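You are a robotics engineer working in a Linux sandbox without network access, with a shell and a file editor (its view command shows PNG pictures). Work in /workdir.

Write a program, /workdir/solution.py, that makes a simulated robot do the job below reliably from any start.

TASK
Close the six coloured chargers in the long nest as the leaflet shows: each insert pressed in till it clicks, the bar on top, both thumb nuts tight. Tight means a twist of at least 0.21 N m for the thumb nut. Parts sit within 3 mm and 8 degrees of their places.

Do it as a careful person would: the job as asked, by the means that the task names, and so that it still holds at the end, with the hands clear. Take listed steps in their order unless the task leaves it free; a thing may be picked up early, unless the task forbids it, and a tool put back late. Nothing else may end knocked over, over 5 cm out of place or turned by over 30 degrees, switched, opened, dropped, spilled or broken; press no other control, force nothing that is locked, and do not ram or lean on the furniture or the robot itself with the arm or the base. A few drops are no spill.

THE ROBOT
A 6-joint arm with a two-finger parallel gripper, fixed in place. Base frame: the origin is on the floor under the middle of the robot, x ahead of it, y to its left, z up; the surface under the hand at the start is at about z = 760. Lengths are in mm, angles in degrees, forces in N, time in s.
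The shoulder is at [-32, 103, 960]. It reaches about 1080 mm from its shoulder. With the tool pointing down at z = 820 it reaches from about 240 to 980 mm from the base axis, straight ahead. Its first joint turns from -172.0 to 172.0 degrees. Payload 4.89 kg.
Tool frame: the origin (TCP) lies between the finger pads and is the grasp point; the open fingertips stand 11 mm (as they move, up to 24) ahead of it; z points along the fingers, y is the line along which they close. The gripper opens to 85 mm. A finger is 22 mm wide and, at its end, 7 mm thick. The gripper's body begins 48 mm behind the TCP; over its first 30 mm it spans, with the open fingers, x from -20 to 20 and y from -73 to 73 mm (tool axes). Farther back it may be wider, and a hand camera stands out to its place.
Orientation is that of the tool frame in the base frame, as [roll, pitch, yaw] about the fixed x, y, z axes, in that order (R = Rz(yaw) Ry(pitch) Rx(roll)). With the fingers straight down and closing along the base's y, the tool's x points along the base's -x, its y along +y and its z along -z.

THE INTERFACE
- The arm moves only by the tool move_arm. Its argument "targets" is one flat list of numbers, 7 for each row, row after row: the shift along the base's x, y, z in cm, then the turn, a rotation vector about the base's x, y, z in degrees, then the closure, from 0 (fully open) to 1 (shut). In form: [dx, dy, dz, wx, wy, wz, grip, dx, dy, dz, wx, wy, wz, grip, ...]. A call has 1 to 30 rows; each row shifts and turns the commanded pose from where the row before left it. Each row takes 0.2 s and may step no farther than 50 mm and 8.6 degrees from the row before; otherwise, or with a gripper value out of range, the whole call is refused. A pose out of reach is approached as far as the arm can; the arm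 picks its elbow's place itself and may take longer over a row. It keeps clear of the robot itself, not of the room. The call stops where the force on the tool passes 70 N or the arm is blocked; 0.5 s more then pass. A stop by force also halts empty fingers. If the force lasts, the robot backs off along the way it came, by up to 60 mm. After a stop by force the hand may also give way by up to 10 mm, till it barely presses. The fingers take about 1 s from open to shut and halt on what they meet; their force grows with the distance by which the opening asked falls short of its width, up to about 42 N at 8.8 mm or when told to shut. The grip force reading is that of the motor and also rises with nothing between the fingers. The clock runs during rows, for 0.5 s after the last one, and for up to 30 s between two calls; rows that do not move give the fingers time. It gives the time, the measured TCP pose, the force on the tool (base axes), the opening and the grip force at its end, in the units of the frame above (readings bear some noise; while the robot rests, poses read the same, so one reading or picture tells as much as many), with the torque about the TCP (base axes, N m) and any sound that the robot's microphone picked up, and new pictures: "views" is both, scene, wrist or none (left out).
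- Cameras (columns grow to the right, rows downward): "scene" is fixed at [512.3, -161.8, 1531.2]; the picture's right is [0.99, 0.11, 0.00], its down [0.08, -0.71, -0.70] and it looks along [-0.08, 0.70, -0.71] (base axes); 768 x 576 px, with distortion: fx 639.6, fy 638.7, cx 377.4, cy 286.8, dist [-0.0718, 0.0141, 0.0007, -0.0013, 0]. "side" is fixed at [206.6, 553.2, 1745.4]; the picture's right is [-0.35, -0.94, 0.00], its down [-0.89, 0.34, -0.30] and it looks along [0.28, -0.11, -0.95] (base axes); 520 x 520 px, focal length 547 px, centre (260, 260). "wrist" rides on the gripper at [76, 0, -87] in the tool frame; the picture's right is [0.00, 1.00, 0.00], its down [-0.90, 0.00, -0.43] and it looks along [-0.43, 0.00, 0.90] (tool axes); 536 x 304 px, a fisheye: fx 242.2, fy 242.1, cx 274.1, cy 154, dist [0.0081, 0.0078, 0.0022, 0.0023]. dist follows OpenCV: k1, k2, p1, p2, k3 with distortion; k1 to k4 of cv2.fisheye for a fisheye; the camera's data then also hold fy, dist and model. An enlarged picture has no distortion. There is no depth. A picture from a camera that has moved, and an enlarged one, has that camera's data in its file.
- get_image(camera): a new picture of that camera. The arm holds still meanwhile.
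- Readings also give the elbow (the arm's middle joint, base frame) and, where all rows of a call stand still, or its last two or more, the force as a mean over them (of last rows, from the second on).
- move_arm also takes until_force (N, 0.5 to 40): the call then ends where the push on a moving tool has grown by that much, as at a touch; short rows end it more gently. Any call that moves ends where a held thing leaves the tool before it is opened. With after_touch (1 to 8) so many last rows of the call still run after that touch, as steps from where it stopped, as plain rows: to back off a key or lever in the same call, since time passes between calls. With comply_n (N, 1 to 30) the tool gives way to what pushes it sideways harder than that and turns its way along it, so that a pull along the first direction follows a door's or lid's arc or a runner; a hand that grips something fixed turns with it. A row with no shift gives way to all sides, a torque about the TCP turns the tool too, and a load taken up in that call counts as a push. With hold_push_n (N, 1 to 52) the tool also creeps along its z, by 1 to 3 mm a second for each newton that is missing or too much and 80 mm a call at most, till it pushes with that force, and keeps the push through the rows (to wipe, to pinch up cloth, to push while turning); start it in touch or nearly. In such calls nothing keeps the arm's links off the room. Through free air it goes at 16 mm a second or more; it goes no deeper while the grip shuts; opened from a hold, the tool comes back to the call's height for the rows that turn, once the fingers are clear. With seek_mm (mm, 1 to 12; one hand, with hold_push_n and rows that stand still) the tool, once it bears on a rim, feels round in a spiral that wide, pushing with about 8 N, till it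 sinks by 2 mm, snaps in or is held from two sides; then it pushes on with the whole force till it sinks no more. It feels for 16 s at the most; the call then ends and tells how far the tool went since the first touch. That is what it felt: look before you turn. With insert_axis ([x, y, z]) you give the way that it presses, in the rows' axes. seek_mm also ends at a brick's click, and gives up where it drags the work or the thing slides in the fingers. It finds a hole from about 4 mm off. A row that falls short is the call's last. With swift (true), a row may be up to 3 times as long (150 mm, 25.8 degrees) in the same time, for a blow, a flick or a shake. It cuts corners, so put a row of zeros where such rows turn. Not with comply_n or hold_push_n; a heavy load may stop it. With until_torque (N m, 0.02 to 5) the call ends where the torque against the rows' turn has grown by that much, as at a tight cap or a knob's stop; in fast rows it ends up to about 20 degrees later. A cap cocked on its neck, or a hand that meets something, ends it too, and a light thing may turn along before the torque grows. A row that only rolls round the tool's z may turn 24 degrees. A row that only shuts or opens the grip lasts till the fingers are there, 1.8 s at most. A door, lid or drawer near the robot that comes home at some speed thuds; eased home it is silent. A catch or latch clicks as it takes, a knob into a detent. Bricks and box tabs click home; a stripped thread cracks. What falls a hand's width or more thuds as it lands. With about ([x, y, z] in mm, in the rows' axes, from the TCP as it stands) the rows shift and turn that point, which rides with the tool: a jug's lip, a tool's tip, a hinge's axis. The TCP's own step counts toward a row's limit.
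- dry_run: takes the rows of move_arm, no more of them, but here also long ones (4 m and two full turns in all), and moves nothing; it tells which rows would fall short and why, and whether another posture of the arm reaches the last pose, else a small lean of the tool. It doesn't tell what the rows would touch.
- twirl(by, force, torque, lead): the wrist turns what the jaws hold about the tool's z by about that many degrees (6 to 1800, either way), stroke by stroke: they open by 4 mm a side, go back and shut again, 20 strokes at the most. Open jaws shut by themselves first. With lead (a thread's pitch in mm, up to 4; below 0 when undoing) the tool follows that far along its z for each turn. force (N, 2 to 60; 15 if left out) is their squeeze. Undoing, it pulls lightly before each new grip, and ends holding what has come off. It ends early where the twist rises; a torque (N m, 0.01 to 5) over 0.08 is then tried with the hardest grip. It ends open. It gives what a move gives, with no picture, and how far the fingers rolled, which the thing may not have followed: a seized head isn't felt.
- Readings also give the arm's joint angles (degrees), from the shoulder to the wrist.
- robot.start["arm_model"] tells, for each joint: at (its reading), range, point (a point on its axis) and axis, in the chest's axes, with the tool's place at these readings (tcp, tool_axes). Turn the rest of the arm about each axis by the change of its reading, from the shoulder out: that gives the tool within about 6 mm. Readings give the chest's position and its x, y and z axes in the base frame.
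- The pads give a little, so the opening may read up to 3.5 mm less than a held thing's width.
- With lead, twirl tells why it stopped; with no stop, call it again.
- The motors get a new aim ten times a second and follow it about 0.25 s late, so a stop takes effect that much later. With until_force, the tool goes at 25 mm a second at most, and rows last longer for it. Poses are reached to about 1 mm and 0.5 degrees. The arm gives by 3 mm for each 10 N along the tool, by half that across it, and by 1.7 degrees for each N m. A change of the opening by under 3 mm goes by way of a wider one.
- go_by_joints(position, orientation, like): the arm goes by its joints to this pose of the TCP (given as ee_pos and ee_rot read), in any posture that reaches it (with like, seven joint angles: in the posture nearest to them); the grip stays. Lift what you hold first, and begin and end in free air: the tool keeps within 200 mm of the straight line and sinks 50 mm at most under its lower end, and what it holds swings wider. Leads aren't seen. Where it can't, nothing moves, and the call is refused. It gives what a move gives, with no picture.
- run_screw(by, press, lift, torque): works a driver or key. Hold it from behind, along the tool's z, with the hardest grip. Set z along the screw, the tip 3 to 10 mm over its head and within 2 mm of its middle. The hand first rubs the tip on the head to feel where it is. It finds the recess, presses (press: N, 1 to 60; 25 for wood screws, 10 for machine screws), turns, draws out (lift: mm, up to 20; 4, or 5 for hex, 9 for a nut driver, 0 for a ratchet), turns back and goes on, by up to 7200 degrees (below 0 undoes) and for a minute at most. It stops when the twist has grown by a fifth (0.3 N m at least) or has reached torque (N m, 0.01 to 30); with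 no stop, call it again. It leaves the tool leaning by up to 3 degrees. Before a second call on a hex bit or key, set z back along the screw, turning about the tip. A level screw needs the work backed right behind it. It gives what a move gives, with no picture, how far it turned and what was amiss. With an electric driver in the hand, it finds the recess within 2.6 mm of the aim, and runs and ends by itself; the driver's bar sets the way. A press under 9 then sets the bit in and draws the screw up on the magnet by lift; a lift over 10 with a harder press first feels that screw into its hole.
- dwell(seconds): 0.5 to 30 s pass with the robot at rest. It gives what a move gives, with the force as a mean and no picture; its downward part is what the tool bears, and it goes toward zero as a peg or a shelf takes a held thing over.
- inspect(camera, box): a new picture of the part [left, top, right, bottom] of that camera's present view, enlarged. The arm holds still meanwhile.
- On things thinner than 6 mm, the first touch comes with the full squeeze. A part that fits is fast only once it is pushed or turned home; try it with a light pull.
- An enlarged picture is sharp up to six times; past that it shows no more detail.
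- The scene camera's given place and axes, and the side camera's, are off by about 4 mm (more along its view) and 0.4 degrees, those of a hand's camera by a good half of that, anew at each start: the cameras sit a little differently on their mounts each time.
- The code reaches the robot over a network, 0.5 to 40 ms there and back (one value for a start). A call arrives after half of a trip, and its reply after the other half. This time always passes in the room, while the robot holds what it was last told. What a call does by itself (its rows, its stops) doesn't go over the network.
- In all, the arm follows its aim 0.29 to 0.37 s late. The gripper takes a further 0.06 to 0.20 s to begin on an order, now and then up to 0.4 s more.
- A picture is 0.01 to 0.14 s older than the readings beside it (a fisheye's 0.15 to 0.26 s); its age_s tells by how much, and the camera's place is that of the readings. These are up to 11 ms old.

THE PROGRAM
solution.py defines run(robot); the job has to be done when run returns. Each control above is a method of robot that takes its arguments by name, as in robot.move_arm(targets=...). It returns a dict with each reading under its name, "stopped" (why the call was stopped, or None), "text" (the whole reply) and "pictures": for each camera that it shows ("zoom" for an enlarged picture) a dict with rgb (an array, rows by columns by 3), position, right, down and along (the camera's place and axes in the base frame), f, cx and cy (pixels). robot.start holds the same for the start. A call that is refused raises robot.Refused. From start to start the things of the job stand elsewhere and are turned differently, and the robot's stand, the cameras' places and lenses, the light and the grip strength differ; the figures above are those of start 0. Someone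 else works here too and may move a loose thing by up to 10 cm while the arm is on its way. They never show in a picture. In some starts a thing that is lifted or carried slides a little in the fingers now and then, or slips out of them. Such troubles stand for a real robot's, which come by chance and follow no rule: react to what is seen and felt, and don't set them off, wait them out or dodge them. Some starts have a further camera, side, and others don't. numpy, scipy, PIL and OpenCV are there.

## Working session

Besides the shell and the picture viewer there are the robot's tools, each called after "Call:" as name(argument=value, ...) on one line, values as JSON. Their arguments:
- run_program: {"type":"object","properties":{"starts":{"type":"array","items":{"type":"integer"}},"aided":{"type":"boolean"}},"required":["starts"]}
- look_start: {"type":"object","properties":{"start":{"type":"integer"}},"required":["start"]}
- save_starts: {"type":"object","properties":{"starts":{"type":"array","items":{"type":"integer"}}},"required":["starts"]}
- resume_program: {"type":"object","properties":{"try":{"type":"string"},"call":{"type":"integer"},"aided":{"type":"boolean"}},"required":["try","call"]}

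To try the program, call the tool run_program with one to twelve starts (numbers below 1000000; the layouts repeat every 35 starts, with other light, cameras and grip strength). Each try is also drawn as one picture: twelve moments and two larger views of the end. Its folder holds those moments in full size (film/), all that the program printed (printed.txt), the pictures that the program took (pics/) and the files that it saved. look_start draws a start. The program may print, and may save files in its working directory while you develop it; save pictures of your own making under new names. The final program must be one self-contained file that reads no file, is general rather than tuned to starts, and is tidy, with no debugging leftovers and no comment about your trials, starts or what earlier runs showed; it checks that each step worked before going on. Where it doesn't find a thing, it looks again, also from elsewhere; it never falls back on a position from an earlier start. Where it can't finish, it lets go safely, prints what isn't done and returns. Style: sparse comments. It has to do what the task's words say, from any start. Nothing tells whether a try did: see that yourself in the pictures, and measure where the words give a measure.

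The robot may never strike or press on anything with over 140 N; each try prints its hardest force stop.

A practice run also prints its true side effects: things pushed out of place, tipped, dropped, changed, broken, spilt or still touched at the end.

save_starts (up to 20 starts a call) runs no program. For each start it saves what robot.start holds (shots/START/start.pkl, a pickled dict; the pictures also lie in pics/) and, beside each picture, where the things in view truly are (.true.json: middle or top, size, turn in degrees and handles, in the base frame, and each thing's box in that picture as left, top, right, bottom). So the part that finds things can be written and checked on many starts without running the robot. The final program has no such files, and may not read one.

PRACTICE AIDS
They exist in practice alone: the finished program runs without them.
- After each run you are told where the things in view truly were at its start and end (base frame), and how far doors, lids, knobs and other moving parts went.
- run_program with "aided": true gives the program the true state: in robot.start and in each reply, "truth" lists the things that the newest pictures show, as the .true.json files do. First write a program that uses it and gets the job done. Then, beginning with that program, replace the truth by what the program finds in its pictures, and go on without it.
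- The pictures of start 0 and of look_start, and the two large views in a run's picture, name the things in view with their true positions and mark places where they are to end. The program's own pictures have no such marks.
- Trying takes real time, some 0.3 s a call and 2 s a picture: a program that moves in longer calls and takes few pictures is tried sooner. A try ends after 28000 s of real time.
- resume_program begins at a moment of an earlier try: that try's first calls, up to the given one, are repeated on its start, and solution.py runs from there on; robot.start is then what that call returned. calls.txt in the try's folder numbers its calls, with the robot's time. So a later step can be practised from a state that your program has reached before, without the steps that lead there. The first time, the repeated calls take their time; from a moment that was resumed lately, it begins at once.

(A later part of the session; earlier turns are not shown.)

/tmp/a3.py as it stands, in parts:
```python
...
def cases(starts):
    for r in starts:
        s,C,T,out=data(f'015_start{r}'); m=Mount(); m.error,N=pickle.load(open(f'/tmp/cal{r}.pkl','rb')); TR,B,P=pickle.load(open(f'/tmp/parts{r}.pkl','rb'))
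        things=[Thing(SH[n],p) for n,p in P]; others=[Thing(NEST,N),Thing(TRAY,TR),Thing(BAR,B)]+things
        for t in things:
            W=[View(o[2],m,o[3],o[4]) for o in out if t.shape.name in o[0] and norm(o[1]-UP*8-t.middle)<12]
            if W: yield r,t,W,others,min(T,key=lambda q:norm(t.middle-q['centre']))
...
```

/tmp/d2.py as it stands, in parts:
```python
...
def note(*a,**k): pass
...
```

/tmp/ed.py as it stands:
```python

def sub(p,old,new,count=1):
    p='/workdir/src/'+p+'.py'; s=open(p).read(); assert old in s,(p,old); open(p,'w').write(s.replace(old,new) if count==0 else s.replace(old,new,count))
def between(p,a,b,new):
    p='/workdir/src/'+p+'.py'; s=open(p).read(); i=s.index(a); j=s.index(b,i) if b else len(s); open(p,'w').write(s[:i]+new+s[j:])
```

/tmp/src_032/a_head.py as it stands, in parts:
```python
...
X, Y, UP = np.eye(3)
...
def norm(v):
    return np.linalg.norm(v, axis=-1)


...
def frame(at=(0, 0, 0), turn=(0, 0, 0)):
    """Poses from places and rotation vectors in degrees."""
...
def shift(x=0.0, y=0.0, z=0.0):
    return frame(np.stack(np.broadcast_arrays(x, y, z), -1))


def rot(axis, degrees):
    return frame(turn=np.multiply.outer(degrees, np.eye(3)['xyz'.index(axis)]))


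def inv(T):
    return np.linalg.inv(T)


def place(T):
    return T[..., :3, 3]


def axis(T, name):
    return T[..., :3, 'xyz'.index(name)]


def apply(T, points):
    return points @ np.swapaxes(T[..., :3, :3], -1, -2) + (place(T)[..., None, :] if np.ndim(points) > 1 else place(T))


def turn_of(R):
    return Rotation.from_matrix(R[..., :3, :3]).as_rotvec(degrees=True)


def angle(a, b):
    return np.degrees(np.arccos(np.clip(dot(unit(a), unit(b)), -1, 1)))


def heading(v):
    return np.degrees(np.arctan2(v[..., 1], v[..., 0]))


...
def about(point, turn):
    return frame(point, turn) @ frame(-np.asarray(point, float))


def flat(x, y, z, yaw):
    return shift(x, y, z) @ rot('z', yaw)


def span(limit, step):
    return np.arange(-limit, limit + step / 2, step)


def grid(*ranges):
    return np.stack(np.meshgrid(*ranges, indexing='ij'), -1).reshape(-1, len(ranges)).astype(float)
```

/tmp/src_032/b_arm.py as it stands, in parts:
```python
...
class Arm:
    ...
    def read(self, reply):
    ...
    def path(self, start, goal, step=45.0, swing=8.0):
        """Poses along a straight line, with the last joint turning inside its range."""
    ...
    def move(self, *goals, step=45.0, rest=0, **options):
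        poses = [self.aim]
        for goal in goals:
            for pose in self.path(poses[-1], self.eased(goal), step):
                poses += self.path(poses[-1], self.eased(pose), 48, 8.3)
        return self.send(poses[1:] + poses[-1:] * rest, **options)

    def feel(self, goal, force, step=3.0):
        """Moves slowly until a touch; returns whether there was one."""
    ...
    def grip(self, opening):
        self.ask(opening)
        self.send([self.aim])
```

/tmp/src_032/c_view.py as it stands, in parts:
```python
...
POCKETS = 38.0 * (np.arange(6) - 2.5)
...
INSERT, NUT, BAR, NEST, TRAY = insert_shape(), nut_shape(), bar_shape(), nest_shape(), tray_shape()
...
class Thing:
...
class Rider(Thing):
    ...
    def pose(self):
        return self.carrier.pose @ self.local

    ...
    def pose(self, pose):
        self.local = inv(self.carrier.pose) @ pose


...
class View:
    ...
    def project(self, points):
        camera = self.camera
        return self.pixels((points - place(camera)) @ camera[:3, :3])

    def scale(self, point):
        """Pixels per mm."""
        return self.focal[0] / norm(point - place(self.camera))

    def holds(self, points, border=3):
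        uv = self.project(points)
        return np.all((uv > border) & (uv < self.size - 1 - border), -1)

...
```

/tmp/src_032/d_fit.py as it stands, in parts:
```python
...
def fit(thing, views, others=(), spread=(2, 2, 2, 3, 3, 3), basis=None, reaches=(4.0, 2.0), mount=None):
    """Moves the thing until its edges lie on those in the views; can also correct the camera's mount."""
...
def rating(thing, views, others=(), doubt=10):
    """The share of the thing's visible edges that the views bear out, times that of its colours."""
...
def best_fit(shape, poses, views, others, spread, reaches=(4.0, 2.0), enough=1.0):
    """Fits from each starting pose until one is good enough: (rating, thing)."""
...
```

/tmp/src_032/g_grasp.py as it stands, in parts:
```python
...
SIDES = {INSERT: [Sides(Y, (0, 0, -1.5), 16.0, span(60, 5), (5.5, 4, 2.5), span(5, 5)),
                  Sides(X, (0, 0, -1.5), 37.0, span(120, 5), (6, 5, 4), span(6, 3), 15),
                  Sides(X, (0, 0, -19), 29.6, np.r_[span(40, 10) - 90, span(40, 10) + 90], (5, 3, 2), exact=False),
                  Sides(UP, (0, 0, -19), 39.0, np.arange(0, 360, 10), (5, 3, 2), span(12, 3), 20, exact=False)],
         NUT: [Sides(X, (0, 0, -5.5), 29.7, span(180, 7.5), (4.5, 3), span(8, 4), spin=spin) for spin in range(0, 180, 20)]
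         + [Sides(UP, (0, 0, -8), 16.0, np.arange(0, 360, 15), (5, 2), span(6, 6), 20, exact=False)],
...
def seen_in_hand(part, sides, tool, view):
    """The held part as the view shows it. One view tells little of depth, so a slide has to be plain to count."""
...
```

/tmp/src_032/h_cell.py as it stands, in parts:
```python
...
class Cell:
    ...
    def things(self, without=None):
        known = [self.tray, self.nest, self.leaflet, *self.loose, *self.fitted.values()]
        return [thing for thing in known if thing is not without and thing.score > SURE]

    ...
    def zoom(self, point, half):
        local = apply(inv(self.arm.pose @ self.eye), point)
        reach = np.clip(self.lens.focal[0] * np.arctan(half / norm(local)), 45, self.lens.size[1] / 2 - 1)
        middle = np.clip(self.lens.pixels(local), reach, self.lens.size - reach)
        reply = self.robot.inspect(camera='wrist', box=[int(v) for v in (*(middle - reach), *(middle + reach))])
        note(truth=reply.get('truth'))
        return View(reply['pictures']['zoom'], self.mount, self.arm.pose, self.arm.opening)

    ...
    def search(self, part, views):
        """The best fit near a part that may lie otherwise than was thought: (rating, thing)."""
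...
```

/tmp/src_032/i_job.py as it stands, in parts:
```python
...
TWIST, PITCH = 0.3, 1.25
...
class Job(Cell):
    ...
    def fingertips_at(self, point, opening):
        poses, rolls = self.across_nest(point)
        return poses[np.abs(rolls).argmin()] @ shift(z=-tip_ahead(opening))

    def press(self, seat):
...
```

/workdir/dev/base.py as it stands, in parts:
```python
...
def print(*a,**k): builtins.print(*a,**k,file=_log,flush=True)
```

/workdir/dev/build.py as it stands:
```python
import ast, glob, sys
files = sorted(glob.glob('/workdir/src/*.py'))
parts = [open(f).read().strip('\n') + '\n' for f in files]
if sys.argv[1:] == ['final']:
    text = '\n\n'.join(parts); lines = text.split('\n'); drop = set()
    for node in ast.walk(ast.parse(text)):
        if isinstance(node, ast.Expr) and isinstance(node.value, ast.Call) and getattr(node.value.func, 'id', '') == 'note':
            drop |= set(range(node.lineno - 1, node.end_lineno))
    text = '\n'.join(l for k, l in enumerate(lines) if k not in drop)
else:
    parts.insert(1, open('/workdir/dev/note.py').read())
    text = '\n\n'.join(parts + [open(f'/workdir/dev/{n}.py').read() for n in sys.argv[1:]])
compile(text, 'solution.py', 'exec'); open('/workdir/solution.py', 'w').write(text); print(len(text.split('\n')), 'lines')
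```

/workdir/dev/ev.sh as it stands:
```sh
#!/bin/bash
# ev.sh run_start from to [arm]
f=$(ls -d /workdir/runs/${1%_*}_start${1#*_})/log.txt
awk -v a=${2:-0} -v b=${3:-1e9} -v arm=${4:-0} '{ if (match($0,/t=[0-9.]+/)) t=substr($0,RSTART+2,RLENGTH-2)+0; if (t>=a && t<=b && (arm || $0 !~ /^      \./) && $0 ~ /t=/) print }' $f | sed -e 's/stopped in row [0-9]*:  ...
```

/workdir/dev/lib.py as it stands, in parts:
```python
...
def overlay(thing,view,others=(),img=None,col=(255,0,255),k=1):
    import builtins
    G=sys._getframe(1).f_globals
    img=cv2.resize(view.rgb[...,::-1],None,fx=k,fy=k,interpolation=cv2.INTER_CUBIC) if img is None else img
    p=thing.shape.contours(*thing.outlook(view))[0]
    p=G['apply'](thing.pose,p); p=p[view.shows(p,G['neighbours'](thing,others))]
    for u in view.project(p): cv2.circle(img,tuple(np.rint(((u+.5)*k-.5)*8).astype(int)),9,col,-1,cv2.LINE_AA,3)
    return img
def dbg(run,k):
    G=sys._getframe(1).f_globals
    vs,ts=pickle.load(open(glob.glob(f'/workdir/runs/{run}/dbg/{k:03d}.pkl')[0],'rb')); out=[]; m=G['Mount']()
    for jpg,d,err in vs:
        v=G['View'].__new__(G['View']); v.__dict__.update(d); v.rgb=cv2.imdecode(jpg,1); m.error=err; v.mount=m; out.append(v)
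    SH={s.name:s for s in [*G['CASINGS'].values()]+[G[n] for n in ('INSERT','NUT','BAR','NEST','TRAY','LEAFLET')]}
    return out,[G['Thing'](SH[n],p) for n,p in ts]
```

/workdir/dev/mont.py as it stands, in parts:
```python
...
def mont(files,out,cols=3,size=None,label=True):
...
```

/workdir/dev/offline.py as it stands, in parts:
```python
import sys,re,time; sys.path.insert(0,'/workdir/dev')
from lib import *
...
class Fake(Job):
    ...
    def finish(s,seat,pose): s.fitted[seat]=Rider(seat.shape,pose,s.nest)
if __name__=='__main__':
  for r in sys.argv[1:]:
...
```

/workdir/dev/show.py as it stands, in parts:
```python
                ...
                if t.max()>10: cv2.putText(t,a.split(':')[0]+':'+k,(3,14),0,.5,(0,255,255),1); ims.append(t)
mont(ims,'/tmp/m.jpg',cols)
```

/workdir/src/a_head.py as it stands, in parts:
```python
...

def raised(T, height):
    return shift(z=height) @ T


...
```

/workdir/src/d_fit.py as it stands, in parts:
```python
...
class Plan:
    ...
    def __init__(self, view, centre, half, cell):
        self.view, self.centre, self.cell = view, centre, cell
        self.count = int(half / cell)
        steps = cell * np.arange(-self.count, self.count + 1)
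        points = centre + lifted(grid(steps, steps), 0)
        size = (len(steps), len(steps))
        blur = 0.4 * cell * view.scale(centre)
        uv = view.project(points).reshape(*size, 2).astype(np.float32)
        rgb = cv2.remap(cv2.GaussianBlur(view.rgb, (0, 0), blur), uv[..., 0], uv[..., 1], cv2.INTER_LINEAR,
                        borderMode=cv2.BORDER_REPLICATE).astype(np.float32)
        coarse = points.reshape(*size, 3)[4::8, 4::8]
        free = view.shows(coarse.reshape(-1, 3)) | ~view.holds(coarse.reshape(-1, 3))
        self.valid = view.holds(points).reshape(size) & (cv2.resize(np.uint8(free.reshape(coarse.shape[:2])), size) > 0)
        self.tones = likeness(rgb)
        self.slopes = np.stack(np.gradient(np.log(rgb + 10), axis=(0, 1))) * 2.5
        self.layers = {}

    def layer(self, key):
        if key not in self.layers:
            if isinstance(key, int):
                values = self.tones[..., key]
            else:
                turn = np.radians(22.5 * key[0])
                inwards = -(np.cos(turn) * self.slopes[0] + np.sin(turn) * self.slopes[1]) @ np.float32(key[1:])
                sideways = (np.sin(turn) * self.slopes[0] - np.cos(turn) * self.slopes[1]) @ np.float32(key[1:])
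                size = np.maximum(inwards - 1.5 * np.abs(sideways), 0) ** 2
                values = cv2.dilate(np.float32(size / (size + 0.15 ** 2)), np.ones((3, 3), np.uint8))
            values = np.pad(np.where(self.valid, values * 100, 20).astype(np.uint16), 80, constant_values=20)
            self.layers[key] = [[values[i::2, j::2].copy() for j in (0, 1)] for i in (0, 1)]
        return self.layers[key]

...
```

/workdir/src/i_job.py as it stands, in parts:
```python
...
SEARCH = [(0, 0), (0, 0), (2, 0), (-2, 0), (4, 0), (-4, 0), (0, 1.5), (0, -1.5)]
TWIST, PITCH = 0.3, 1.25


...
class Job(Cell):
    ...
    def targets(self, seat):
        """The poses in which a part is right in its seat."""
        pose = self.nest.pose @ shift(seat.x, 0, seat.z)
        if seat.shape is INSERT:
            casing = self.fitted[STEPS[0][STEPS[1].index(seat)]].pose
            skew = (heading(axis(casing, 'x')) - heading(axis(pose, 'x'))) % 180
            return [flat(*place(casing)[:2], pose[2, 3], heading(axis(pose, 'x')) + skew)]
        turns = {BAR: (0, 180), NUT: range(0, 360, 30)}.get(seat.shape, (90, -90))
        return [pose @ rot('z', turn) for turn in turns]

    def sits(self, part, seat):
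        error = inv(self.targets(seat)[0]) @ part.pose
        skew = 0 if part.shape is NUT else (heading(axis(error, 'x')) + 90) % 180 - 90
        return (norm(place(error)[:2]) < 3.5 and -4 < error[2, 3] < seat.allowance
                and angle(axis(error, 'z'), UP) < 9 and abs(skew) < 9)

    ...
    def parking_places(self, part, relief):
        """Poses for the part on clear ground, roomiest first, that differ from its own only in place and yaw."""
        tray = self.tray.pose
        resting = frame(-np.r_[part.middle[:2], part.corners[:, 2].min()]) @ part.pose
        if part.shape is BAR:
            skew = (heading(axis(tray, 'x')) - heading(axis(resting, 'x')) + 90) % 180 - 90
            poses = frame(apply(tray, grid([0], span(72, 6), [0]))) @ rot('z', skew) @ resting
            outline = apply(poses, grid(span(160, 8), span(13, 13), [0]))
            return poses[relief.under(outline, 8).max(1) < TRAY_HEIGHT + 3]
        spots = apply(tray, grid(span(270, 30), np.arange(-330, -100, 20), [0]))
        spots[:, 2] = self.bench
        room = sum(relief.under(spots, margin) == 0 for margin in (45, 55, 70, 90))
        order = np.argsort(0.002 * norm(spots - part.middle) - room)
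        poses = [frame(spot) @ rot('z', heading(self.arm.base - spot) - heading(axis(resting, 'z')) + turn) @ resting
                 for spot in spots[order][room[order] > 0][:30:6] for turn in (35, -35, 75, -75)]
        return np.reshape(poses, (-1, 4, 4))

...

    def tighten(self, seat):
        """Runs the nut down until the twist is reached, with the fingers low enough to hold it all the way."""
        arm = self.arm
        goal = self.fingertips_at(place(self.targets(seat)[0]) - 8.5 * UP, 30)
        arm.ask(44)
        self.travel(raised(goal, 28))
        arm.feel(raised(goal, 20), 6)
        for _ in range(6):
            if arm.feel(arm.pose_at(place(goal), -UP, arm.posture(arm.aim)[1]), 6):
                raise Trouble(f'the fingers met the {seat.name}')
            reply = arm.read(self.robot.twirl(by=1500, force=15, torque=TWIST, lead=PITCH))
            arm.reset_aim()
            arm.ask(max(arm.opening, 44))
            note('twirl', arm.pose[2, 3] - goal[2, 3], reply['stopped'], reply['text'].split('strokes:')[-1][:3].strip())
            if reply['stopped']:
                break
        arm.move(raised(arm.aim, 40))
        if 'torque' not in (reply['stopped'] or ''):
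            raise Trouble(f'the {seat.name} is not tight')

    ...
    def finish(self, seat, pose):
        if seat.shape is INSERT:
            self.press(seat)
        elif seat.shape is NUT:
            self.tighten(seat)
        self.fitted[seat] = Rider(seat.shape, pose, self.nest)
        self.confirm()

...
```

```bash
cd /workdir && cat > /tmp/p1.py <<'EOF'
exec(open('/tmp/ed.py').read())
sub('d_fit',"        self.slopes = np.stack(np.gradient(np.log(rgb + 10), axis=(0, 1))) * 2.5\n","        self.slopes = np.array(np.gradient(np.log(np.moveaxis(rgb, -1, 0) + 10), axis=(1, 2))) * 2.5\n")
between('d_fit','''                turn = np.radians(22.5 * key[0])''','''            self.layers[key] =''','''                cos, sin = np.cos(key[0] * np.pi / 8), np.sin(key[0] * np.pi / 8)
                weights = np.multiply.outer([[-cos, -sin], [sin, -cos]], key[1:])
                inwards, sideways = np.tensordot(np.float32(weights), self.slopes)
                size = np.maximum(inwards - 1.5 * np.abs(sideways), 0) ** 2
                values = cv2.dilate(size / (size + 0.15 ** 2), np.ones((3, 3), np.uint8))
            values = np.pad(np.where(self.valid, np.uint8(values * 100), 20), 80, constant_values=20)
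''')
EOF
python3 /tmp/p1.py; python3 -c "import numpy; print(numpy.__version__)"; python3 /tmp/prof.py | cut -c1-400 | grep -v "^$" | head -18; env | grep -i thread
```

```text
2.3.5
218 [('bar', 0.98), ('thu', 0.88), ('red', 0.85), ('thu', 0.84), ('ins', 0.83), ('ins', 0.81), ('yel', 0.77), ('red', 0.73), ('blu', 0.7), ('yel', 0.68), ('ins', 0.66), ('ins', 0.64), ('ins', 0.57), ('ins', 0.56), ('blu', 0.5), ('thu', 0.38), ('thu', 0.38), ('ins', 0.33), ('ins', 0.3), ('ins', 0.28)]
Tue Dec 22 07:04:21 2026    /tmp/prof.out
         2701754 function calls (2699341 primitive calls) in 43.078 seconds
   Ordered by: cumulative time
   List reduced from 326 to 22 due to restriction <22>
   ncalls  tottime  percall  cumtime  percall filename:lineno(function)
        1    0.000    0.000   43.078   43.078 {built-in method builtins.exec}
        1    0.000    0.000   43.078   43.078 <string>:1(<module>)
        1    0.007    0.007   43.078   43.078 <string>:1259(survey)
        1    0.046    0.046   30.489   30.489 <string>:853(find_parts)
      102    1.466    0.014   20.616    0.202 <string>:736(matches)
     6072    6.417    0.001   17.407    0.003 <string>:730(tally)
   215976    4.958    0.000   10.880    0.000 <string>:716(layer)
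     1496    1.218    0.001   10.475    0.007 <string>:596(trace)
      287    0.127    0.000   10.326    0.036 <string>:676(rating)
        1    0.000    0.000    8.853    8.853 <string>:825(find_bar)
     2220    0.555    0.000    6.265    0.003 <string>:564(shows)
      107    0.378    0.004    6.196    0.058 <string>:641(fit)
```

```bash
cd /workdir && ls runs/033_start37; W=200 dev/ev.sh 033_51 | grep -B6 -A4 TROUBLE | cut -c1-250; cat dev/note.py | head -60
```

```text
calls.txt
dbg
film
film.png
log.txt
pics
printed.txt
solution.py
t=1004 twirl -1.75 None 6
t=1044 twirl 0.35 the twist at the wrist rose to the torque asked for 4
t=1049 [063] confirm 0.87 [('y
t=1060 [064] study thumb nut 0.77 [537.22 653.58 795.28] 0.28 | truth thumb nut [ 0.22 -0.42 -0.72] yaw 15.0 tilt 0
t=1060 direct thumb nut 2 0 0.09 0.28 41.7
t=1065 [065] last look 0.0 [0. 0. 0.01] | truth thumb nut [-82.78 -3.42 -0.72] yaw -4.0 tilt 0
t=1065 TROUBLE the thumb nut is no longer there
t=1091 [066] survey [('thumb nut', 0.68, ([-98., 8., 7.]))]
t=1108 [067] study thumb nut 0.74 [619.85 657.02 795.33] 0.49 | truth thumb nut [-0.15 0.02 -0.67] yaw -4.0 tilt 0
t=1108 direct thumb nut 2 1 0.15 0.49 41.7
t=1114 [068] last look 0.82 [ 0.02 -0.06 0.13] | truth thumb nut [-0.15 -0.06 -0.54] yaw -4.0 tilt 0
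import os, pickle, time
np.set_printoptions(suppress=True, linewidth=200, precision=2, legacy='1.25')
_log = open('log.txt', 'w'); _n = [0, 0.0, 0]; os.makedirs('dbg', exist_ok=True)
_truth = []
def note(*a, reply=None, aim=None, views=None, things=(), truth=0):
    if truth != 0:
        _truth[:] = truth or []; return
    if reply is not None:
        _n[1] = reply['time']; _n[2] += 1
        print('      . t=%.1f' % reply['time'], reply['ee_pos'], reply['ee_rot'], 'err', None if aim is None else np.array(reply['ee_pos']) - place(aim), 'F', reply['contact_force'], 'w', reply['width'], (reply.get('stopped') or '')[:110], reply.get('heard', ''), file=_log, flush=True)
        return
    tag = ''
    if views:
        _n[0] += 1; tag = '[%03d]' % _n[0]; ims = []
        for view in views:
            img = view.rgb[..., ::-1].copy()
            for t in things:
                if t is None: continue
                p = apply(t.pose, t.shape.contours(*t.outlook(view))[0]); p = p[view.shows(p)]
                for u in view.project(p): cv2.circle(img, tuple(np.rint(u * 8).astype(int)), 8, (255, 0, 255), -1, cv2.LINE_AA, 3)
            ims.append(cv2.resize(img, (536, 536)) if img.shape[:2] != (536, 536) else img)
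        while len(ims) > 3 and len(ims) % 3: ims.append(0 * ims[0])
        cv2.imwrite('dbg/%03d_%s.jpg' % (_n[0], a[0].replace(' ', '_')), np.vstack([np.hstack(ims[k:k + 3]) for k in range(0, len(ims), 3)]))
        pickle.dump(([(cv2.imencode('.jpg', v.rgb, [1, 97])[1], {k: x for k, x in v.__dict__.items() if k not in ('rgb', 'mount')}, v.mount.error) for v in views], [(t.shape.name, t.pose) for t in things if t]), open('dbg/%03d.pkl' % _n[0], 'wb'))
    if len(things) == 1 and _truth and things[0]:
        t = min(_truth, key=lambda t: norm(things[0].middle - t['centre']))
        a += ('| truth', t['name'], things[0].middle - t['centre'], 'yaw', t['yaw'], 'tilt', t['tilt'])
    print('t=%.0f cpu=%.0f' % (_n[1], time.process_time()), tag, *[round(float(x), 2) if isinstance(x, (float, np.floating)) else x for x in a], file=_log, flush=True)
```

```bash
cd /workdir && cat > /tmp/tol.py <<'EOF'
import sys; sys.path.insert(0,'/workdir/dev'); A=sys.argv[1:]; sys.argv=sys.argv[:1]
exec(open('/workdir/dev/offline.py').read().split("if __name__")[0])
import glob
rows=[]
for f in sorted(sum([glob.glob(f'/workdir/runs/{a}_start*/log.txt') for a in A],[])):
    L=open(f).read(); ks=re.findall(r'\[(\d+)\] confirm',L)
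    if not ks: continue
    ts=pickle.load(open(f.replace('log.txt','dbg/%s.pkl'%ks[-1]),'rb'))[1]; nest=ts[0][1]; out=[]
    for n,p in ts[1:]:
        if 'casing' in n or n=='insert':
            e=inv(nest)@p; x=e[0,3]-POCKETS[np.abs(POCKETS-e[0,3]).argmin()]; yaw=heading(axis(e,'x'))%180-90
            rows.append((n=='insert',x,e[1,3],yaw)); 
            if abs(yaw)>3.5 or np.hypot(x,e[1,3])>1.9: out.append((n,round(x,1),round(e[1,3],1),round(yaw,1)))
    if out: print(f.split('/')[3],[tuple(map(str,o)) for o in out])
R=np.array(rows)
for k in (0,1):
    r=R[R[:,0]==k][:,1:]; print(len(r),'std',r.std(0).round(2),'max',np.abs(r).max(0).round(2))
EOF
python3 /tmp/tol.py 024 025 030 031 032 033
```

```text
166 std [0.41 0.85 0.14] max [0.99 1.86 0.82]
153 std [0.38 0.78 0.18] max [0.78 1.84 0.77]
```

```bash
cd /workdir && W=210 dev/ev.sh 033_37 | grep -E -A7 "direct (red casing 6|insert 6)" | cut -c1-250; grep -n "confirm" runs/033_start37/log.txt | sed -n '12p' | cut -c1-100; ls runs/033_start37/dbg | grep confirm | tr '\n' ' '
```

```text
t=222 direct red casing 6 0 0.13 0.44 32.4
t=228 [021] last look 0.91 [-0.11 -0.03 0. ] | truth red casing [-0.56 0.26 -0.71] yaw 45.0 tilt 0
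t=234 gripped [-0.7 -0.32 0.2 ] 20.5
t=239 [022] hold 0.68 [-0.46 0.34 1.07] [-0.11 -0.58 0.19] | truth red casing [ 0.24 0.41 -2.38] yaw 26.0 tilt 0
t=249 lowered (0, 0) 3 -1.63 [ 0.05 -0.02]
t=254 [023] confirm 0.94 [('ye
t=265 [024] study yellow casing 0.82 [585.29 516.85 792.27] 0.06 | truth yellow casing [ 0.29 0.85 -0.73] yaw 45.0 tilt 0
t=265 direct yellow casing 4 0 0.02 0.06 32.4
--
t=784 direct insert 6 1 47.28 57.59 49.0
t=797 [057] last look 0.61 [ 0.11 -0.04 0.14] | truth ins [ 0.16 0.15 -0.43] yaw -102.0 tilt 87
t=804 gripped [-0.27 -0.42 0.62] 37.1
t=810 [058] hold 0.77 [1.57 0.09 1.27] [-0.51 -2.59 2.7 ] | truth ins [-1.05 0.87 -1.3 ] yaw -161.0 tilt 3
t=821 lowered (0, 0) 3 5.45 [ 0.07 -0.06]
t=832 pressed 15 0.33 ['snap']
t=836 [059] confirm 0.9 [('yel
t=845 [060] study bar 0.97 [694.79 594.08 790.15] 0.37 | truth clamp bar [-0.21 0.08 -1.85] yaw -45.0 tilt 0
348:t=836 cpu=190 [059] confirm 0.9 [('yellow casing 3', 0.75, array([ 0.61,  0.68, -0.  ])), ('red 
007_confirm.jpg 011_confirm.jpg 015_confirm.jpg 019_confirm.jpg 023_confirm.jpg 027_confirm.jpg 031_confirm.jpg 035_confirm.jpg 039_confirm.jpg 046_confirm.jpg 052_confirm.jpg 059_confirm.jpg 063_confirm.jpg 067_confirm.jpg 071_confirm.jpg 072_confirm.jpg 073_confirm.jpg 
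```

```bash
cd /workdir && cat > /tmp/v1.py <<'EOF'
import sys; sys.path.insert(0,'/workdir/dev'); sys.argv=sys.argv[:1]
exec(open('/workdir/dev/offline.py').read().split("if __name__")[0])
ims=[]
for k in (19,23,52,59):
    vs,ts=dbg('033_start37',k); nest=ts[0]; v=vs[0]
    pts=apply(nest.pose,grid(95+span(40,.2),span(40,.2),[24 if k>19 else 0])); uv=v.project(pts).reshape(401,401,2).astype(np.float32)
    ims.append(cv2.remap(v.rgb,uv[...,0],uv[...,1],cv2.INTER_CUBIC))
vs,ts=dbg('033_start37',58); ims.append(cv2.resize(overlay(ts[0],vs[0]),(401,401)))
mont(ims,'/tmp/m.jpg',5)
EOF
python3 /tmp/v1.py
```

```text
(no output)
```

View /tmp/m.jpg

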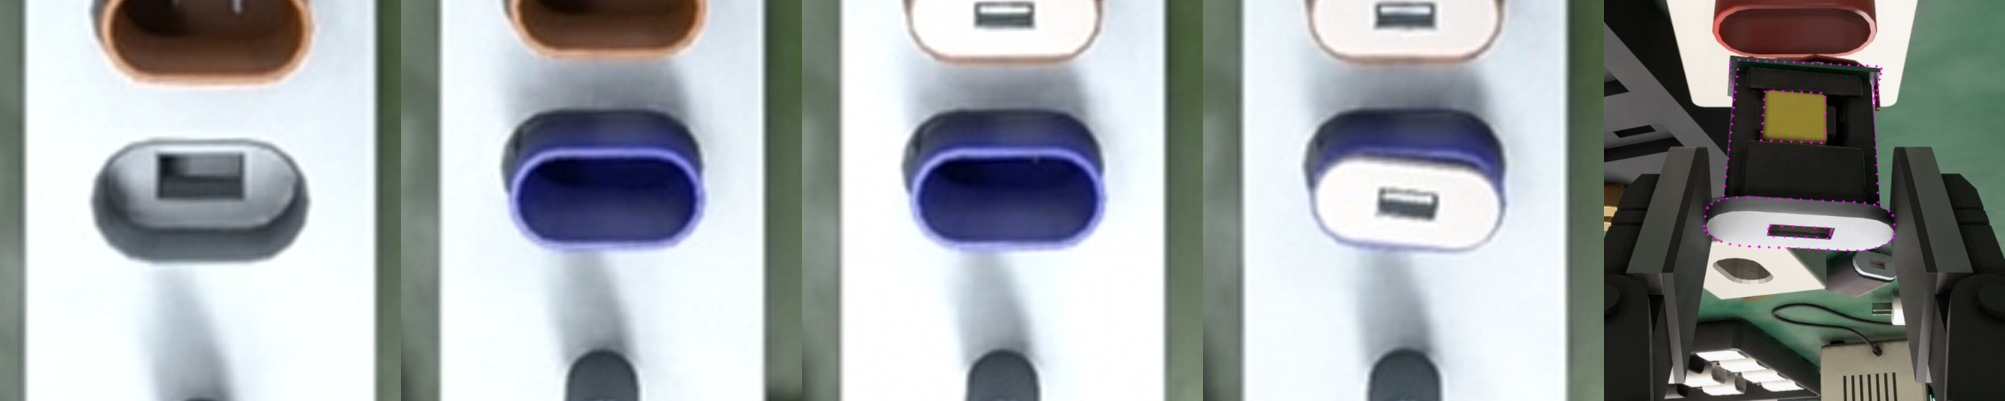

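```bash
cd /workdir && cat > /tmp/v2.py <<'EOF'
import sys; sys.path.insert(0,'/workdir/dev'); sys.argv=sys.argv[:1]
exec(open('/workdir/dev/offline.py').read().split("if __name__")[0])
for r,k in (('033_start37',59),):
    vs,ts=dbg(r,k); nest=ts[0]; print(vs[0].scale(nest.middle))
    for t in ts[1:]:
        if t.shape is INSERT:
            def sk(t): e=inv(nest.pose)@t.pose; return round(heading(axis(e,'x'))%180-90,1), place(e).round(1), round(rating(t,vs,ts),2)
            o=[x for x in ts if x is not t]
            print(sk(t),[sk(fit(Thing(INSERT,t.pose),vs,o,(1.5,1.5,0,0,0,s),reaches=(4,2,1.3)))[0] for s in (2,5,10)],[round(rating(Thing(INSERT,t.pose@rot('z',a)),vs,o),2) for a in span(9,3)])
ims=[overlay(ts[-1],vs[0])]; mont(ims,'/tmp/m.jpg',1)
EOF
python3 /tmp/v2.py
```

```text
1.2098914949030233
(np.float64(0.1), array([-95.4,  -0.3,  27. ]), np.float64(0.85)) [np.float64(0.1), np.float64(0.1), np.float64(0.1)] [np.float64(0.66), np.float64(0.79), np.float64(0.85), np.float64(0.85), np.float64(0.85), np.float64(0.79), np.float64(0.65)]
(np.float64(-0.3), array([-57.1,   0.4,  27. ]), np.float64(0.85)) [np.float64(-0.4), np.float64(-0.5), np.float64(-0.6)] [np.float64(0.69), np.float64(0.85), np.float64(0.85), np.float64(0.85), np.float64(0.85), np.float64(0.82), np.float64(0.65)]
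(np.float64(-0.5), array([-18.6,   0.7,  27. ]), np.float64(0.84)) [np.float64(-0.5), np.float64(-0.8), np.float64(-1.4)] [np.float64(0.75), np.float64(0.82), np.float64(0.83), np.float64(0.84), np.float64(0.84), np.float64(0.78), np.float64(0.64)]
(np.float64(0.0), array([57.6,  0.6, 27. ]), np.float64(0.82)) [np.float64(-0.0), np.float64(-0.1), np.float64(-0.4)] [np.float64(0.67), np.float64(0.75), np.float64(0.82), np.float64(0.82), np.float64(0.82), np.float64(0.77), np.float64(0.66)]
(np.float64(0.0), array([18.5,  0.8, 27. ]), np.float64(0.82)) [np.float64(0.0), np.float64(0.1), np.float64(0.4)] [np.float64(0.66), np.float64(0.78), np.float64(0.82), np.float64(0.82), np.float64(0.82), np.float64(0.79), np.float64(0.69)]
(np.float64(0.0), array([94.8,  1.1, 27. ]), np.float64(0.67)) [np.float64(-0.0), np.float64(-0.1), np.float64(-0.5)] [np.float64(0.69), np.float64(0.76), np.float64(0.73), np.float64(0.67), np.float64(0.62), np.float64(0.58), np.float64(0.51)]
```

```bash
cd /workdir && cat > /tmp/hold.py <<'EOF'
import sys; sys.path.insert(0,'/workdir/dev'); A=sys.argv[1:]; sys.argv=sys.argv[:1]
exec(open('/workdir/dev/offline.py').read().split("if __name__")[0])
import glob,collections
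rows=collections.defaultdict(list); cases=[]
for f in sorted(sum([glob.glob(f'/workdir/runs/{a}_start*/log.txt') for a in A],[])):
    side=None
    for l in open(f):
        m=re.search(r'direct ([a-z ]+?) ?\d? (\d+) \S+ (\S+) \S+$',l)
        if m: side=(m[1].split()[-1],int(m[2])); tilt=float(m[3])
        m=re.search(r'\[(\d+)\] hold (\S+) .*truth ([a-z ]+) \[(.*)\] yaw (\S+) tilt (\d+)',l)
        if m and side[0] in ('insert','casing') and side[0] in m[3]:
            n,p=pickle.load(open(f.replace('log.txt','dbg/%s.pkl'%m[1]),'rb'))[1][0]
            e=(heading(axis(p,'x'))-float(m[5])+90)%180-90; rows[side].append(e)
            cases.append((f.split('/')[3],int(m[1]),side,tilt,e,float(m[5]),int(m[6]),np.array(m[4].split(),float)))
            if abs(e)>2.5: print(f.split('/')[3],m[1],side,tilt,round(e,1),m[2],m[6])
for k,v in rows.items(): print(k,len(v),np.std(v).round(2),np.abs(v).max().round(1))
pickle.dump(cases,open('/tmp/holds.pkl','wb'))
EOF
python3 /tmp/hold.py 024 025 030 031 032 033
```

```text
025_start14 053 ('insert', 1) 57.7 2.9 0.78 6
030_start11 055 ('insert', 1) 52.72 4.2 0.79 5
033_start37 058 ('insert', 1) 57.59 5.4 0.77 3
('casing', 0) 225 0.32 0.8
('casing', 1) 15 0.3 0.5
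('insert', 0) 80 0.6 1.8
('insert', 1) 88 0.91 5.4
```

```bash
cd /workdir && cat > /tmp/hold2.py <<'EOF'
import sys; sys.path.insert(0,'/workdir/dev'); A=sys.argv[1:]; sys.argv=sys.argv[:1]
exec(open('/workdir/dev/offline.py').read().split("if __name__")[0])
cases=pickle.load(open('/tmp/holds.pkl','rb')); j=Fake('030_start3')
def load(c):
    r,k,side=c[:3]; vs,ts=dbg(r,k); v=vs[0]; tool=v.given@inv(j.eye); seen=ts[0]; sides=SIDES[seen.shape][side[1]]
    m=re.search(r'\[%03d\] hold \S+ \[(.*?)\] \[(.*?)\]'%k,open(f'/workdir/runs/{r}/log.txt').read())
    d,w=np.array(m[1].split(),float),np.array(m[2].split(),float)
    h=inv(tool)@seen.pose; c1=apply(h,sides.contact); h0=frame(-d)@about(c1,-w)@h
    return v,tool,seen,sides,Thing(seen.shape,tool@h0),seen.middle-c[7]
def err(t,c): return (heading(axis(t.pose,'x'))-c[5]+90)%180-90
if A[0]=='show':
  ims=[]
  for c in cases:
    if abs(c[4])>2.5:
        v,tool,seen,sides,prior,true=load(c); print(c[:5],'prior',err(prior,c), turn_of(inv(prior.pose)@seen.pose))
        contact=apply(prior.pose,sides.contact); basis=frame(contact-place(tool))@tool; sight=apply(inv(basis),place(v.camera)); basis=basis@rot('y',np.degrees(np.arctan2(sight[0],sight[2])))
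        for a in span(12,3):
            t=fit(Thing(INSERT,seen.pose@rot('z',a)),[v],(),(1.2,0.7,0.01,2.5,3,2.5),basis,(3,1.5,1.2)); print('   ',a,round(err(t,c),1),round(angle(axis(t.pose,'z'),UP),1),c[6],round(rating(t,[v],doubt=400),3),t.middle-true)
        ims.append(overlay(seen,v))
  mont(ims,'/tmp/m.jpg',3)
else:
  E=[]
  for c in [c for c in cases if c[2]==('insert',1)][int(A[1])::2]:
    v,tool,seen,sides,prior,true=load(c); t=seen_in_hand(prior,sides,tool,v); E.append((c[4],err(t,c),*c[7],*(t.middle-true)))
    if max(abs(c[4]),abs(err(t,c)))>1.8 or norm(t.middle-seen.middle)>0.7: print(c[:2],round(c[4],1),round(err(t,c),1),c[7],t.middle-true)
  print(np.sqrt(np.mean(np.square(E),0)))
EOF
python3 /tmp/hold2.py show
```

```text
('025_start14', 53, ('insert', 1), 57.7, np.float64(2.913539336237605)) prior -9.474177205723493 [-5.49 -2.07 12.3 ]
    -12.0 -7.0 5.6 6 0.479 [ 2.79 -2.8  -2.28]
    -9.0 -4.2 6.2 6 0.483 [ 2.99 -2.83 -2.29]
    -6.0 -1.4 6.8 6 0.507 [ 3.21 -2.89 -2.22]
    -3.0 -0.2 6.9 6 0.513 [ 3.25 -2.91 -2.21]
    0.0 2.8 6.2 6 0.527 [ 3.17 -2.5  -2.25]
    3.0 4.5 6.0 6 0.514 [ 3.1  -2.47 -2.22]
    6.0 6.6 5.8 6 0.459 [ 3.05 -2.45 -2.16]
    9.0 10.3 5.7 6 0.396 [ 2.95 -2.41 -2.07]
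    12.0 13.9 5.5 6 0.359 [ 2.77 -2.42 -2.1 ]
('030_start11', 55, ('insert', 1), 52.72, np.float64(4.180403831241023)) prior 6.343491264890133 [-3.97 -1.89 -2.23]
    -12.0 -5.7 3.8 5 0.517 [-0.41 -1.46 -0.29]
    -9.0 -4.3 3.7 5 0.527 [-0.42 -1.43 -0.3 ]
    -6.0 -0.9 3.8 5 0.538 [-0.21 -1.32 -0.34]
    -3.0 1.0 4.0 5 0.559 [-0.14 -1.28 -0.35]
    0.0 3.7 4.5 5 0.565 [ 0.03 -1.31 -0.33]
    3.0 5.7 4.8 5 0.551 [ 0.17 -1.29 -0.31]
    6.0 9.0 5.3 5 0.492 [ 0.44 -1.14 -0.29]
    9.0 12.2 5.6 5 0.459 [ 0.57 -1.06 -0.29]
    12.0 14.7 6.0 5 0.437 [ 0.64 -1.02 -0.29]
('033_start37', 58, ('insert', 1), 57.59, np.float64(5.386508372161927)) prior 7.437449953112264 [-2.58 -1.79 -2.09]
    -12.0 -4.2 3.0 3 0.513 [-0.61  1.2  -1.38]
    -9.0 -2.1 2.3 3 0.543 [-0.54  0.95 -1.38]
    -6.0 0.3 2.3 3 0.558 [-0.63  0.88 -1.4 ]
    -3.0 1.6 2.5 3 0.55 [-0.7   0.87 -1.39]
    0.0 3.9 3.1 3 0.544 [-0.95  0.97 -1.35]
    3.0 6.3 3.8 3 0.547 [-1.24  1.   -1.34]
    6.0 9.4 4.3 3 0.485 [-1.51  0.94 -1.36]
    9.0 13.3 4.8 3 0.426 [-1.82  0.6  -1.31]
    12.0 16.6 4.6 3 0.367 [-1.83  0.24 -1.19]
```

View /tmp/m.jpg

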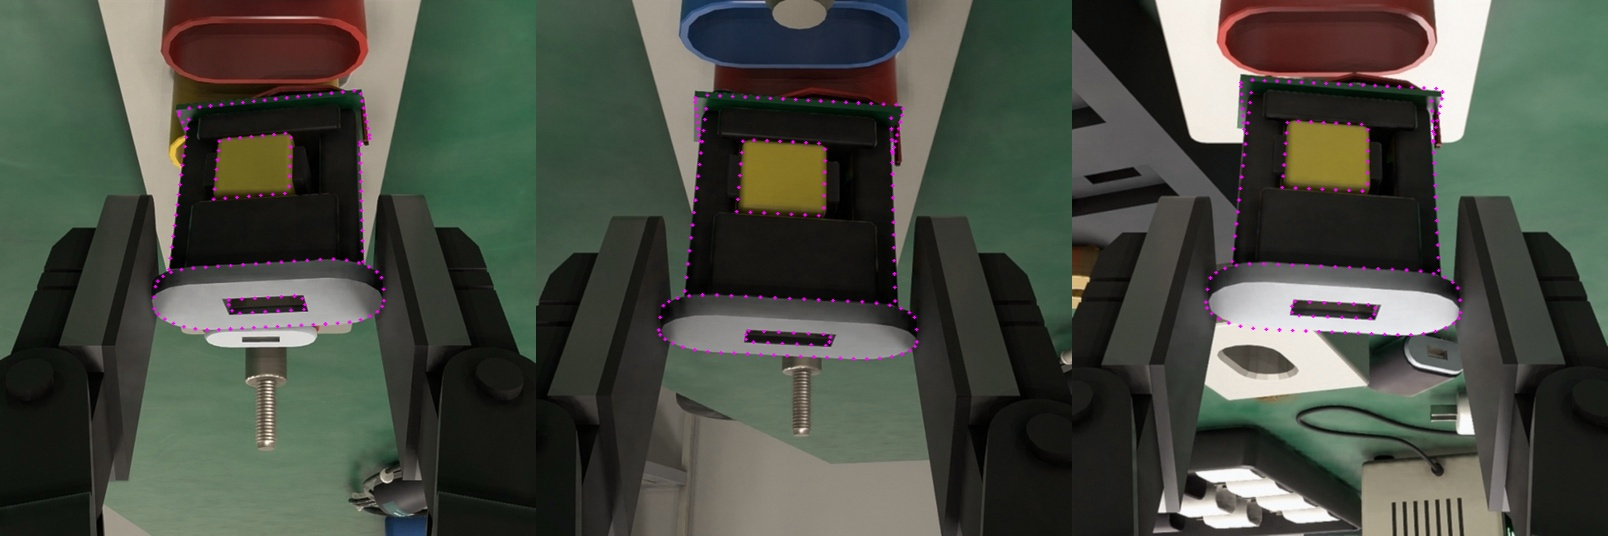

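```bash
cd /workdir && cat > /tmp/p1.py <<'EOF'
exec(open('/tmp/ed.py').read())
sub('i_job','''    def tighten(self, seat):''','''    def square(self, seat):
        """Straightens a charger that its insert has twisted in the pocket."""
        arm, right = self.arm, self.nest.pose @ shift(seat.x, 0, seat.z) @ rot('z', 90)
        goal = self.fingertips_at(place(right) - 11 * UP, 20)
        for _ in range(2):
            view = self.zoom(place(right), 32)
            cap = best_fit(INSERT, right @ rot('z', span(9, 3)), [view], self.things(), (1.5, 1.5, 0, 0, 0, 2), (2.5, 1.2))[1]
            note('square', rating(cap, [view], self.things()), skew_of(inv(right) @ cap.pose), place(inv(right) @ cap.pose), heading(axis(cap.pose, 'x')) % 180, views=[view], things=[cap])
            if abs(skew_of(inv(right) @ cap.pose)) < TWISTED:
                break
            arm.grip(28)
            if not arm.feel(goal, 5):
                arm.grip(0)
                arm.grip(27)
            arm.move(raised(goal, 41), step=20)

    def tighten(self, seat):''')
sub('i_job',"""            self.press(seat)
""","""            self.press(seat)
            self.square(seat)
""")
sub('i_job',"TWIST, PITCH = 0.3, 1.25\n","TORQUE, PITCH, TWISTED = 0.3, 1.25, 4.0\n")
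sub('i_job',"torque=TWIST,","torque=TORQUE,")
sub('a_head','''def raised(T, height):''','''def skew_of(T):
    """The yaw of something that is the same both ways round."""
    return (heading(axis(T, 'x')) + 90) % 180 - 90


def raised(T, height):''')
sub('i_job',"""        skew = 0 if part.shape is NUT else (heading(axis(error, 'x')) + 90) % 180 - 90
        return (norm(place(error)[:2]) < 3.5 and -4 < error[2, 3] < seat.allowance
                and angle(axis(error, 'z'), UP) < 9 and abs(skew) < 9)""","""        return (norm(place(error)[:2]) < 3.5 and -4 < error[2, 3] < seat.allowance
                and angle(axis(error, 'z'), UP) < 9 and (part.shape is NUT or abs(skew_of(error)) < 9))""")
sub('i_job',"""            skew = (heading(axis(casing, 'x')) - heading(axis(pose, 'x'))) % 180
            return [flat(*place(casing)[:2], pose[2, 3], heading(axis(pose, 'x')) + skew)]""","""            across = pose @ rot('z', 90)
            return [flat(*place(casing)[:2], pose[2, 3], heading(axis(across, 'x')) + skew_of(inv(across) @ casing))]""")
sub('i_job',"""            skew = (heading(axis(tray, 'x')) - heading(axis(resting, 'x')) + 90) % 180 - 90
            poses = frame(apply(tray, grid([0], span(72, 6), [0]))) @ rot('z', skew) @ resting""","""            poses = frame(apply(tray, grid([0], span(72, 6), [0]))) @ rot('z', -skew_of(inv(tray) @ resting)) @ resting""")
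EOF
python3 /tmp/p1.py; cat > dev/e17.py <<'EOF'
_put = Job.put
def put(job, grasp, seat, target):
    if seat.shape is INSERT:
        twist = [0, 7, -7, 10, -10, 4][len(job.fitted) - 6]; note('TWIST', twist); target = target @ rot('z', twist)
    return _put(job, grasp, seat, target)
Job.put = put
EOF
python3 dev/build.py e17
```

```text
1756 lines
```

Call:
run_program(starts=[36,43], aided=true)

```text
start 36: the program ran to its end; ended at 1366 s after 498 calls; force stops 0; side effects: none; picture: runs/034_start36/film.png
truly, at the start (base frame, mm): closing nest middle [492.0, 376.0, 806.0], turned 138.0 degrees; blue casing middle [451.0, 700.0, 788.0], turned 59.0 degrees; red casing middle [696.0, 292.0, 788.0], turned 103.0 degrees; yellow casing middle [515.0, 516.0, 793.0], turned 45.0 degrees; yellow casing middle [612.0, 419.0, 793.0], turned 45.0 degrees; blue casing middle [482.0, 549.0, 793.0], turned 45.0 degrees; red casing middle [547.0, 484.0, 793.0], turned 45.0 degrees; clamp bar middle [660.0, 582.0, 794.0], turned 137.0 degrees; power insert middle [496.0, 628.0, 789.0], turned 45.0 degrees; power insert middle [479.0, 462.0, 767.0], turned -42.0 degrees; power insert middle [561.0, 563.0, 789.0], turned 45.0 degrees; power insert middle [594.0, 530.0, 789.0], turned 45.0 degrees; power insert middle [626.0, 498.0, 789.0], turned 45.0 degrees; power insert middle [659.0, 465.0, 789.0], turned 45.0 degrees; thumb nut middle [444.0, 634.0, 793.0], turned -45.0 degrees; thumb nut middle [665.0, 413.0, 793.0], turned -45.0 degrees
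truly, at the end (base frame, mm): closing nest middle [492.0, 376.0, 806.0], turned 138.0 degrees; blue casing middle [449.0, 414.0, 796.0], turned -132.0 degrees; red casing middle [534.0, 338.0, 796.0], turned -132.0 degrees; yellow casing middle [478.0, 389.0, 796.0], turned -132.0 degrees; yellow casing middle [507.0, 364.0, 796.0], turned -132.0 degrees; blue casing middle [564.0, 314.0, 796.0], turned -132.0 degrees; red casing middle [420.0, 439.0, 796.0], turned 48.0 degrees; clamp bar middle [492.0, 376.0, 835.0], turned 139.0 degrees; power insert middle [478.0, 389.0, 808.0], turned -127.0 degrees; power insert middle [449.0, 414.0, 808.0], turned -136.0 degrees; power insert middle [534.0, 338.0, 808.0], turned -127.0 degrees; power insert middle [564.0, 314.0, 808.0], turned -132.0 degrees; power insert middle [420.0, 439.0, 808.0], turned -128.0 degrees; power insert middle [507.0, 364.0, 808.0], turned -136.0 degrees; thumb nut middle [598.0, 282.0, 849.0], turned 64.0 degrees; thumb nut middle [386.0, 471.0, 849.0], turned 43.0 degrees
Looking again: the insert has turned in the fingers
Done: six chargers closed and clamped.

start 43: the program ran to its end; ended at 1448 s after 497 calls; force stops 0; side effects: none; picture: runs/034_start43/film.png
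truly, at the start (base frame, mm): closing nest middle [414.0, 468.0, 806.0], turned -47.0 degrees; blue casing middle [580.0, 522.0, 793.0], turned 45.0 degrees; red casing middle [448.0, 563.0, 788.0], turned -31.0 degrees; yellow casing middle [515.0, 587.0, 793.0], turned 45.0 degrees; yellow casing middle [583.0, 428.0, 788.0], turned 158.0 degrees; blue casing middle [611.0, 488.0, 793.0], turned -135.0 degrees; red casing middle [613.0, 364.0, 788.0], turned 69.0 degrees; clamp bar middle [624.0, 664.0, 792.0], turned -45.0 degrees; power insert middle [455.0, 771.0, 767.0], turned 148.0 degrees; power insert middle [408.0, 599.0, 767.0], turned 58.0 degrees; power insert middle [506.0, 481.0, 767.0], turned -116.0 degrees; power insert middle [680.0, 684.0, 779.0], turned 72.0 degrees; power insert middle [626.0, 569.0, 789.0], turned 45.0 degrees; power insert middle [659.0, 536.0, 789.0], turned 45.0 degrees; thumb nut middle [423.0, 685.0, 796.0], turned 170.0 degrees; thumb nut middle [664.0, 484.0, 793.0], turned -45.0 degrees
truly, at the end (base frame, mm): closing nest middle [414.0, 468.0, 806.0], turned -47.0 degrees; blue casing middle [452.0, 425.0, 796.0], turned 43.0 degrees; red casing middle [479.0, 398.0, 796.0], turned -137.0 degrees; yellow casing middle [400.0, 481.0, 796.0], turned 44.0 degrees; yellow casing middle [427.0, 454.0, 796.0], turned 43.0 degrees; blue casing middle [349.0, 537.0, 796.0], turned -138.0 degrees; red casing middle [376.0, 510.0, 796.0], turned 43.0 degrees; clamp bar middle [414.0, 468.0, 835.0], turned 133.0 degrees; power insert middle [400.0, 481.0, 808.0], turned 46.0 degrees; power insert middle [427.0, 454.0, 808.0], turned 38.0 degrees; power insert middle [376.0, 510.0, 808.0], turned 47.0 degrees; power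 insert middle [349.0, 537.0, 808.0], turned 40.0 degrees; power insert middle [452.0, 425.0, 808.0], turned 47.0 degrees; power insert middle [479.0, 398.0, 808.0], turned 42.0 degrees; thumb nut middle [510.0, 364.0, 849.0], turned -37.0 degrees; thumb nut middle [318.0, 573.0, 849.0], turned -37.0 degrees
Looking again: stopped in row 3: the held thing left the tool; the commanded pose is now the measured one
Done: six chargers closed and clamped.
```

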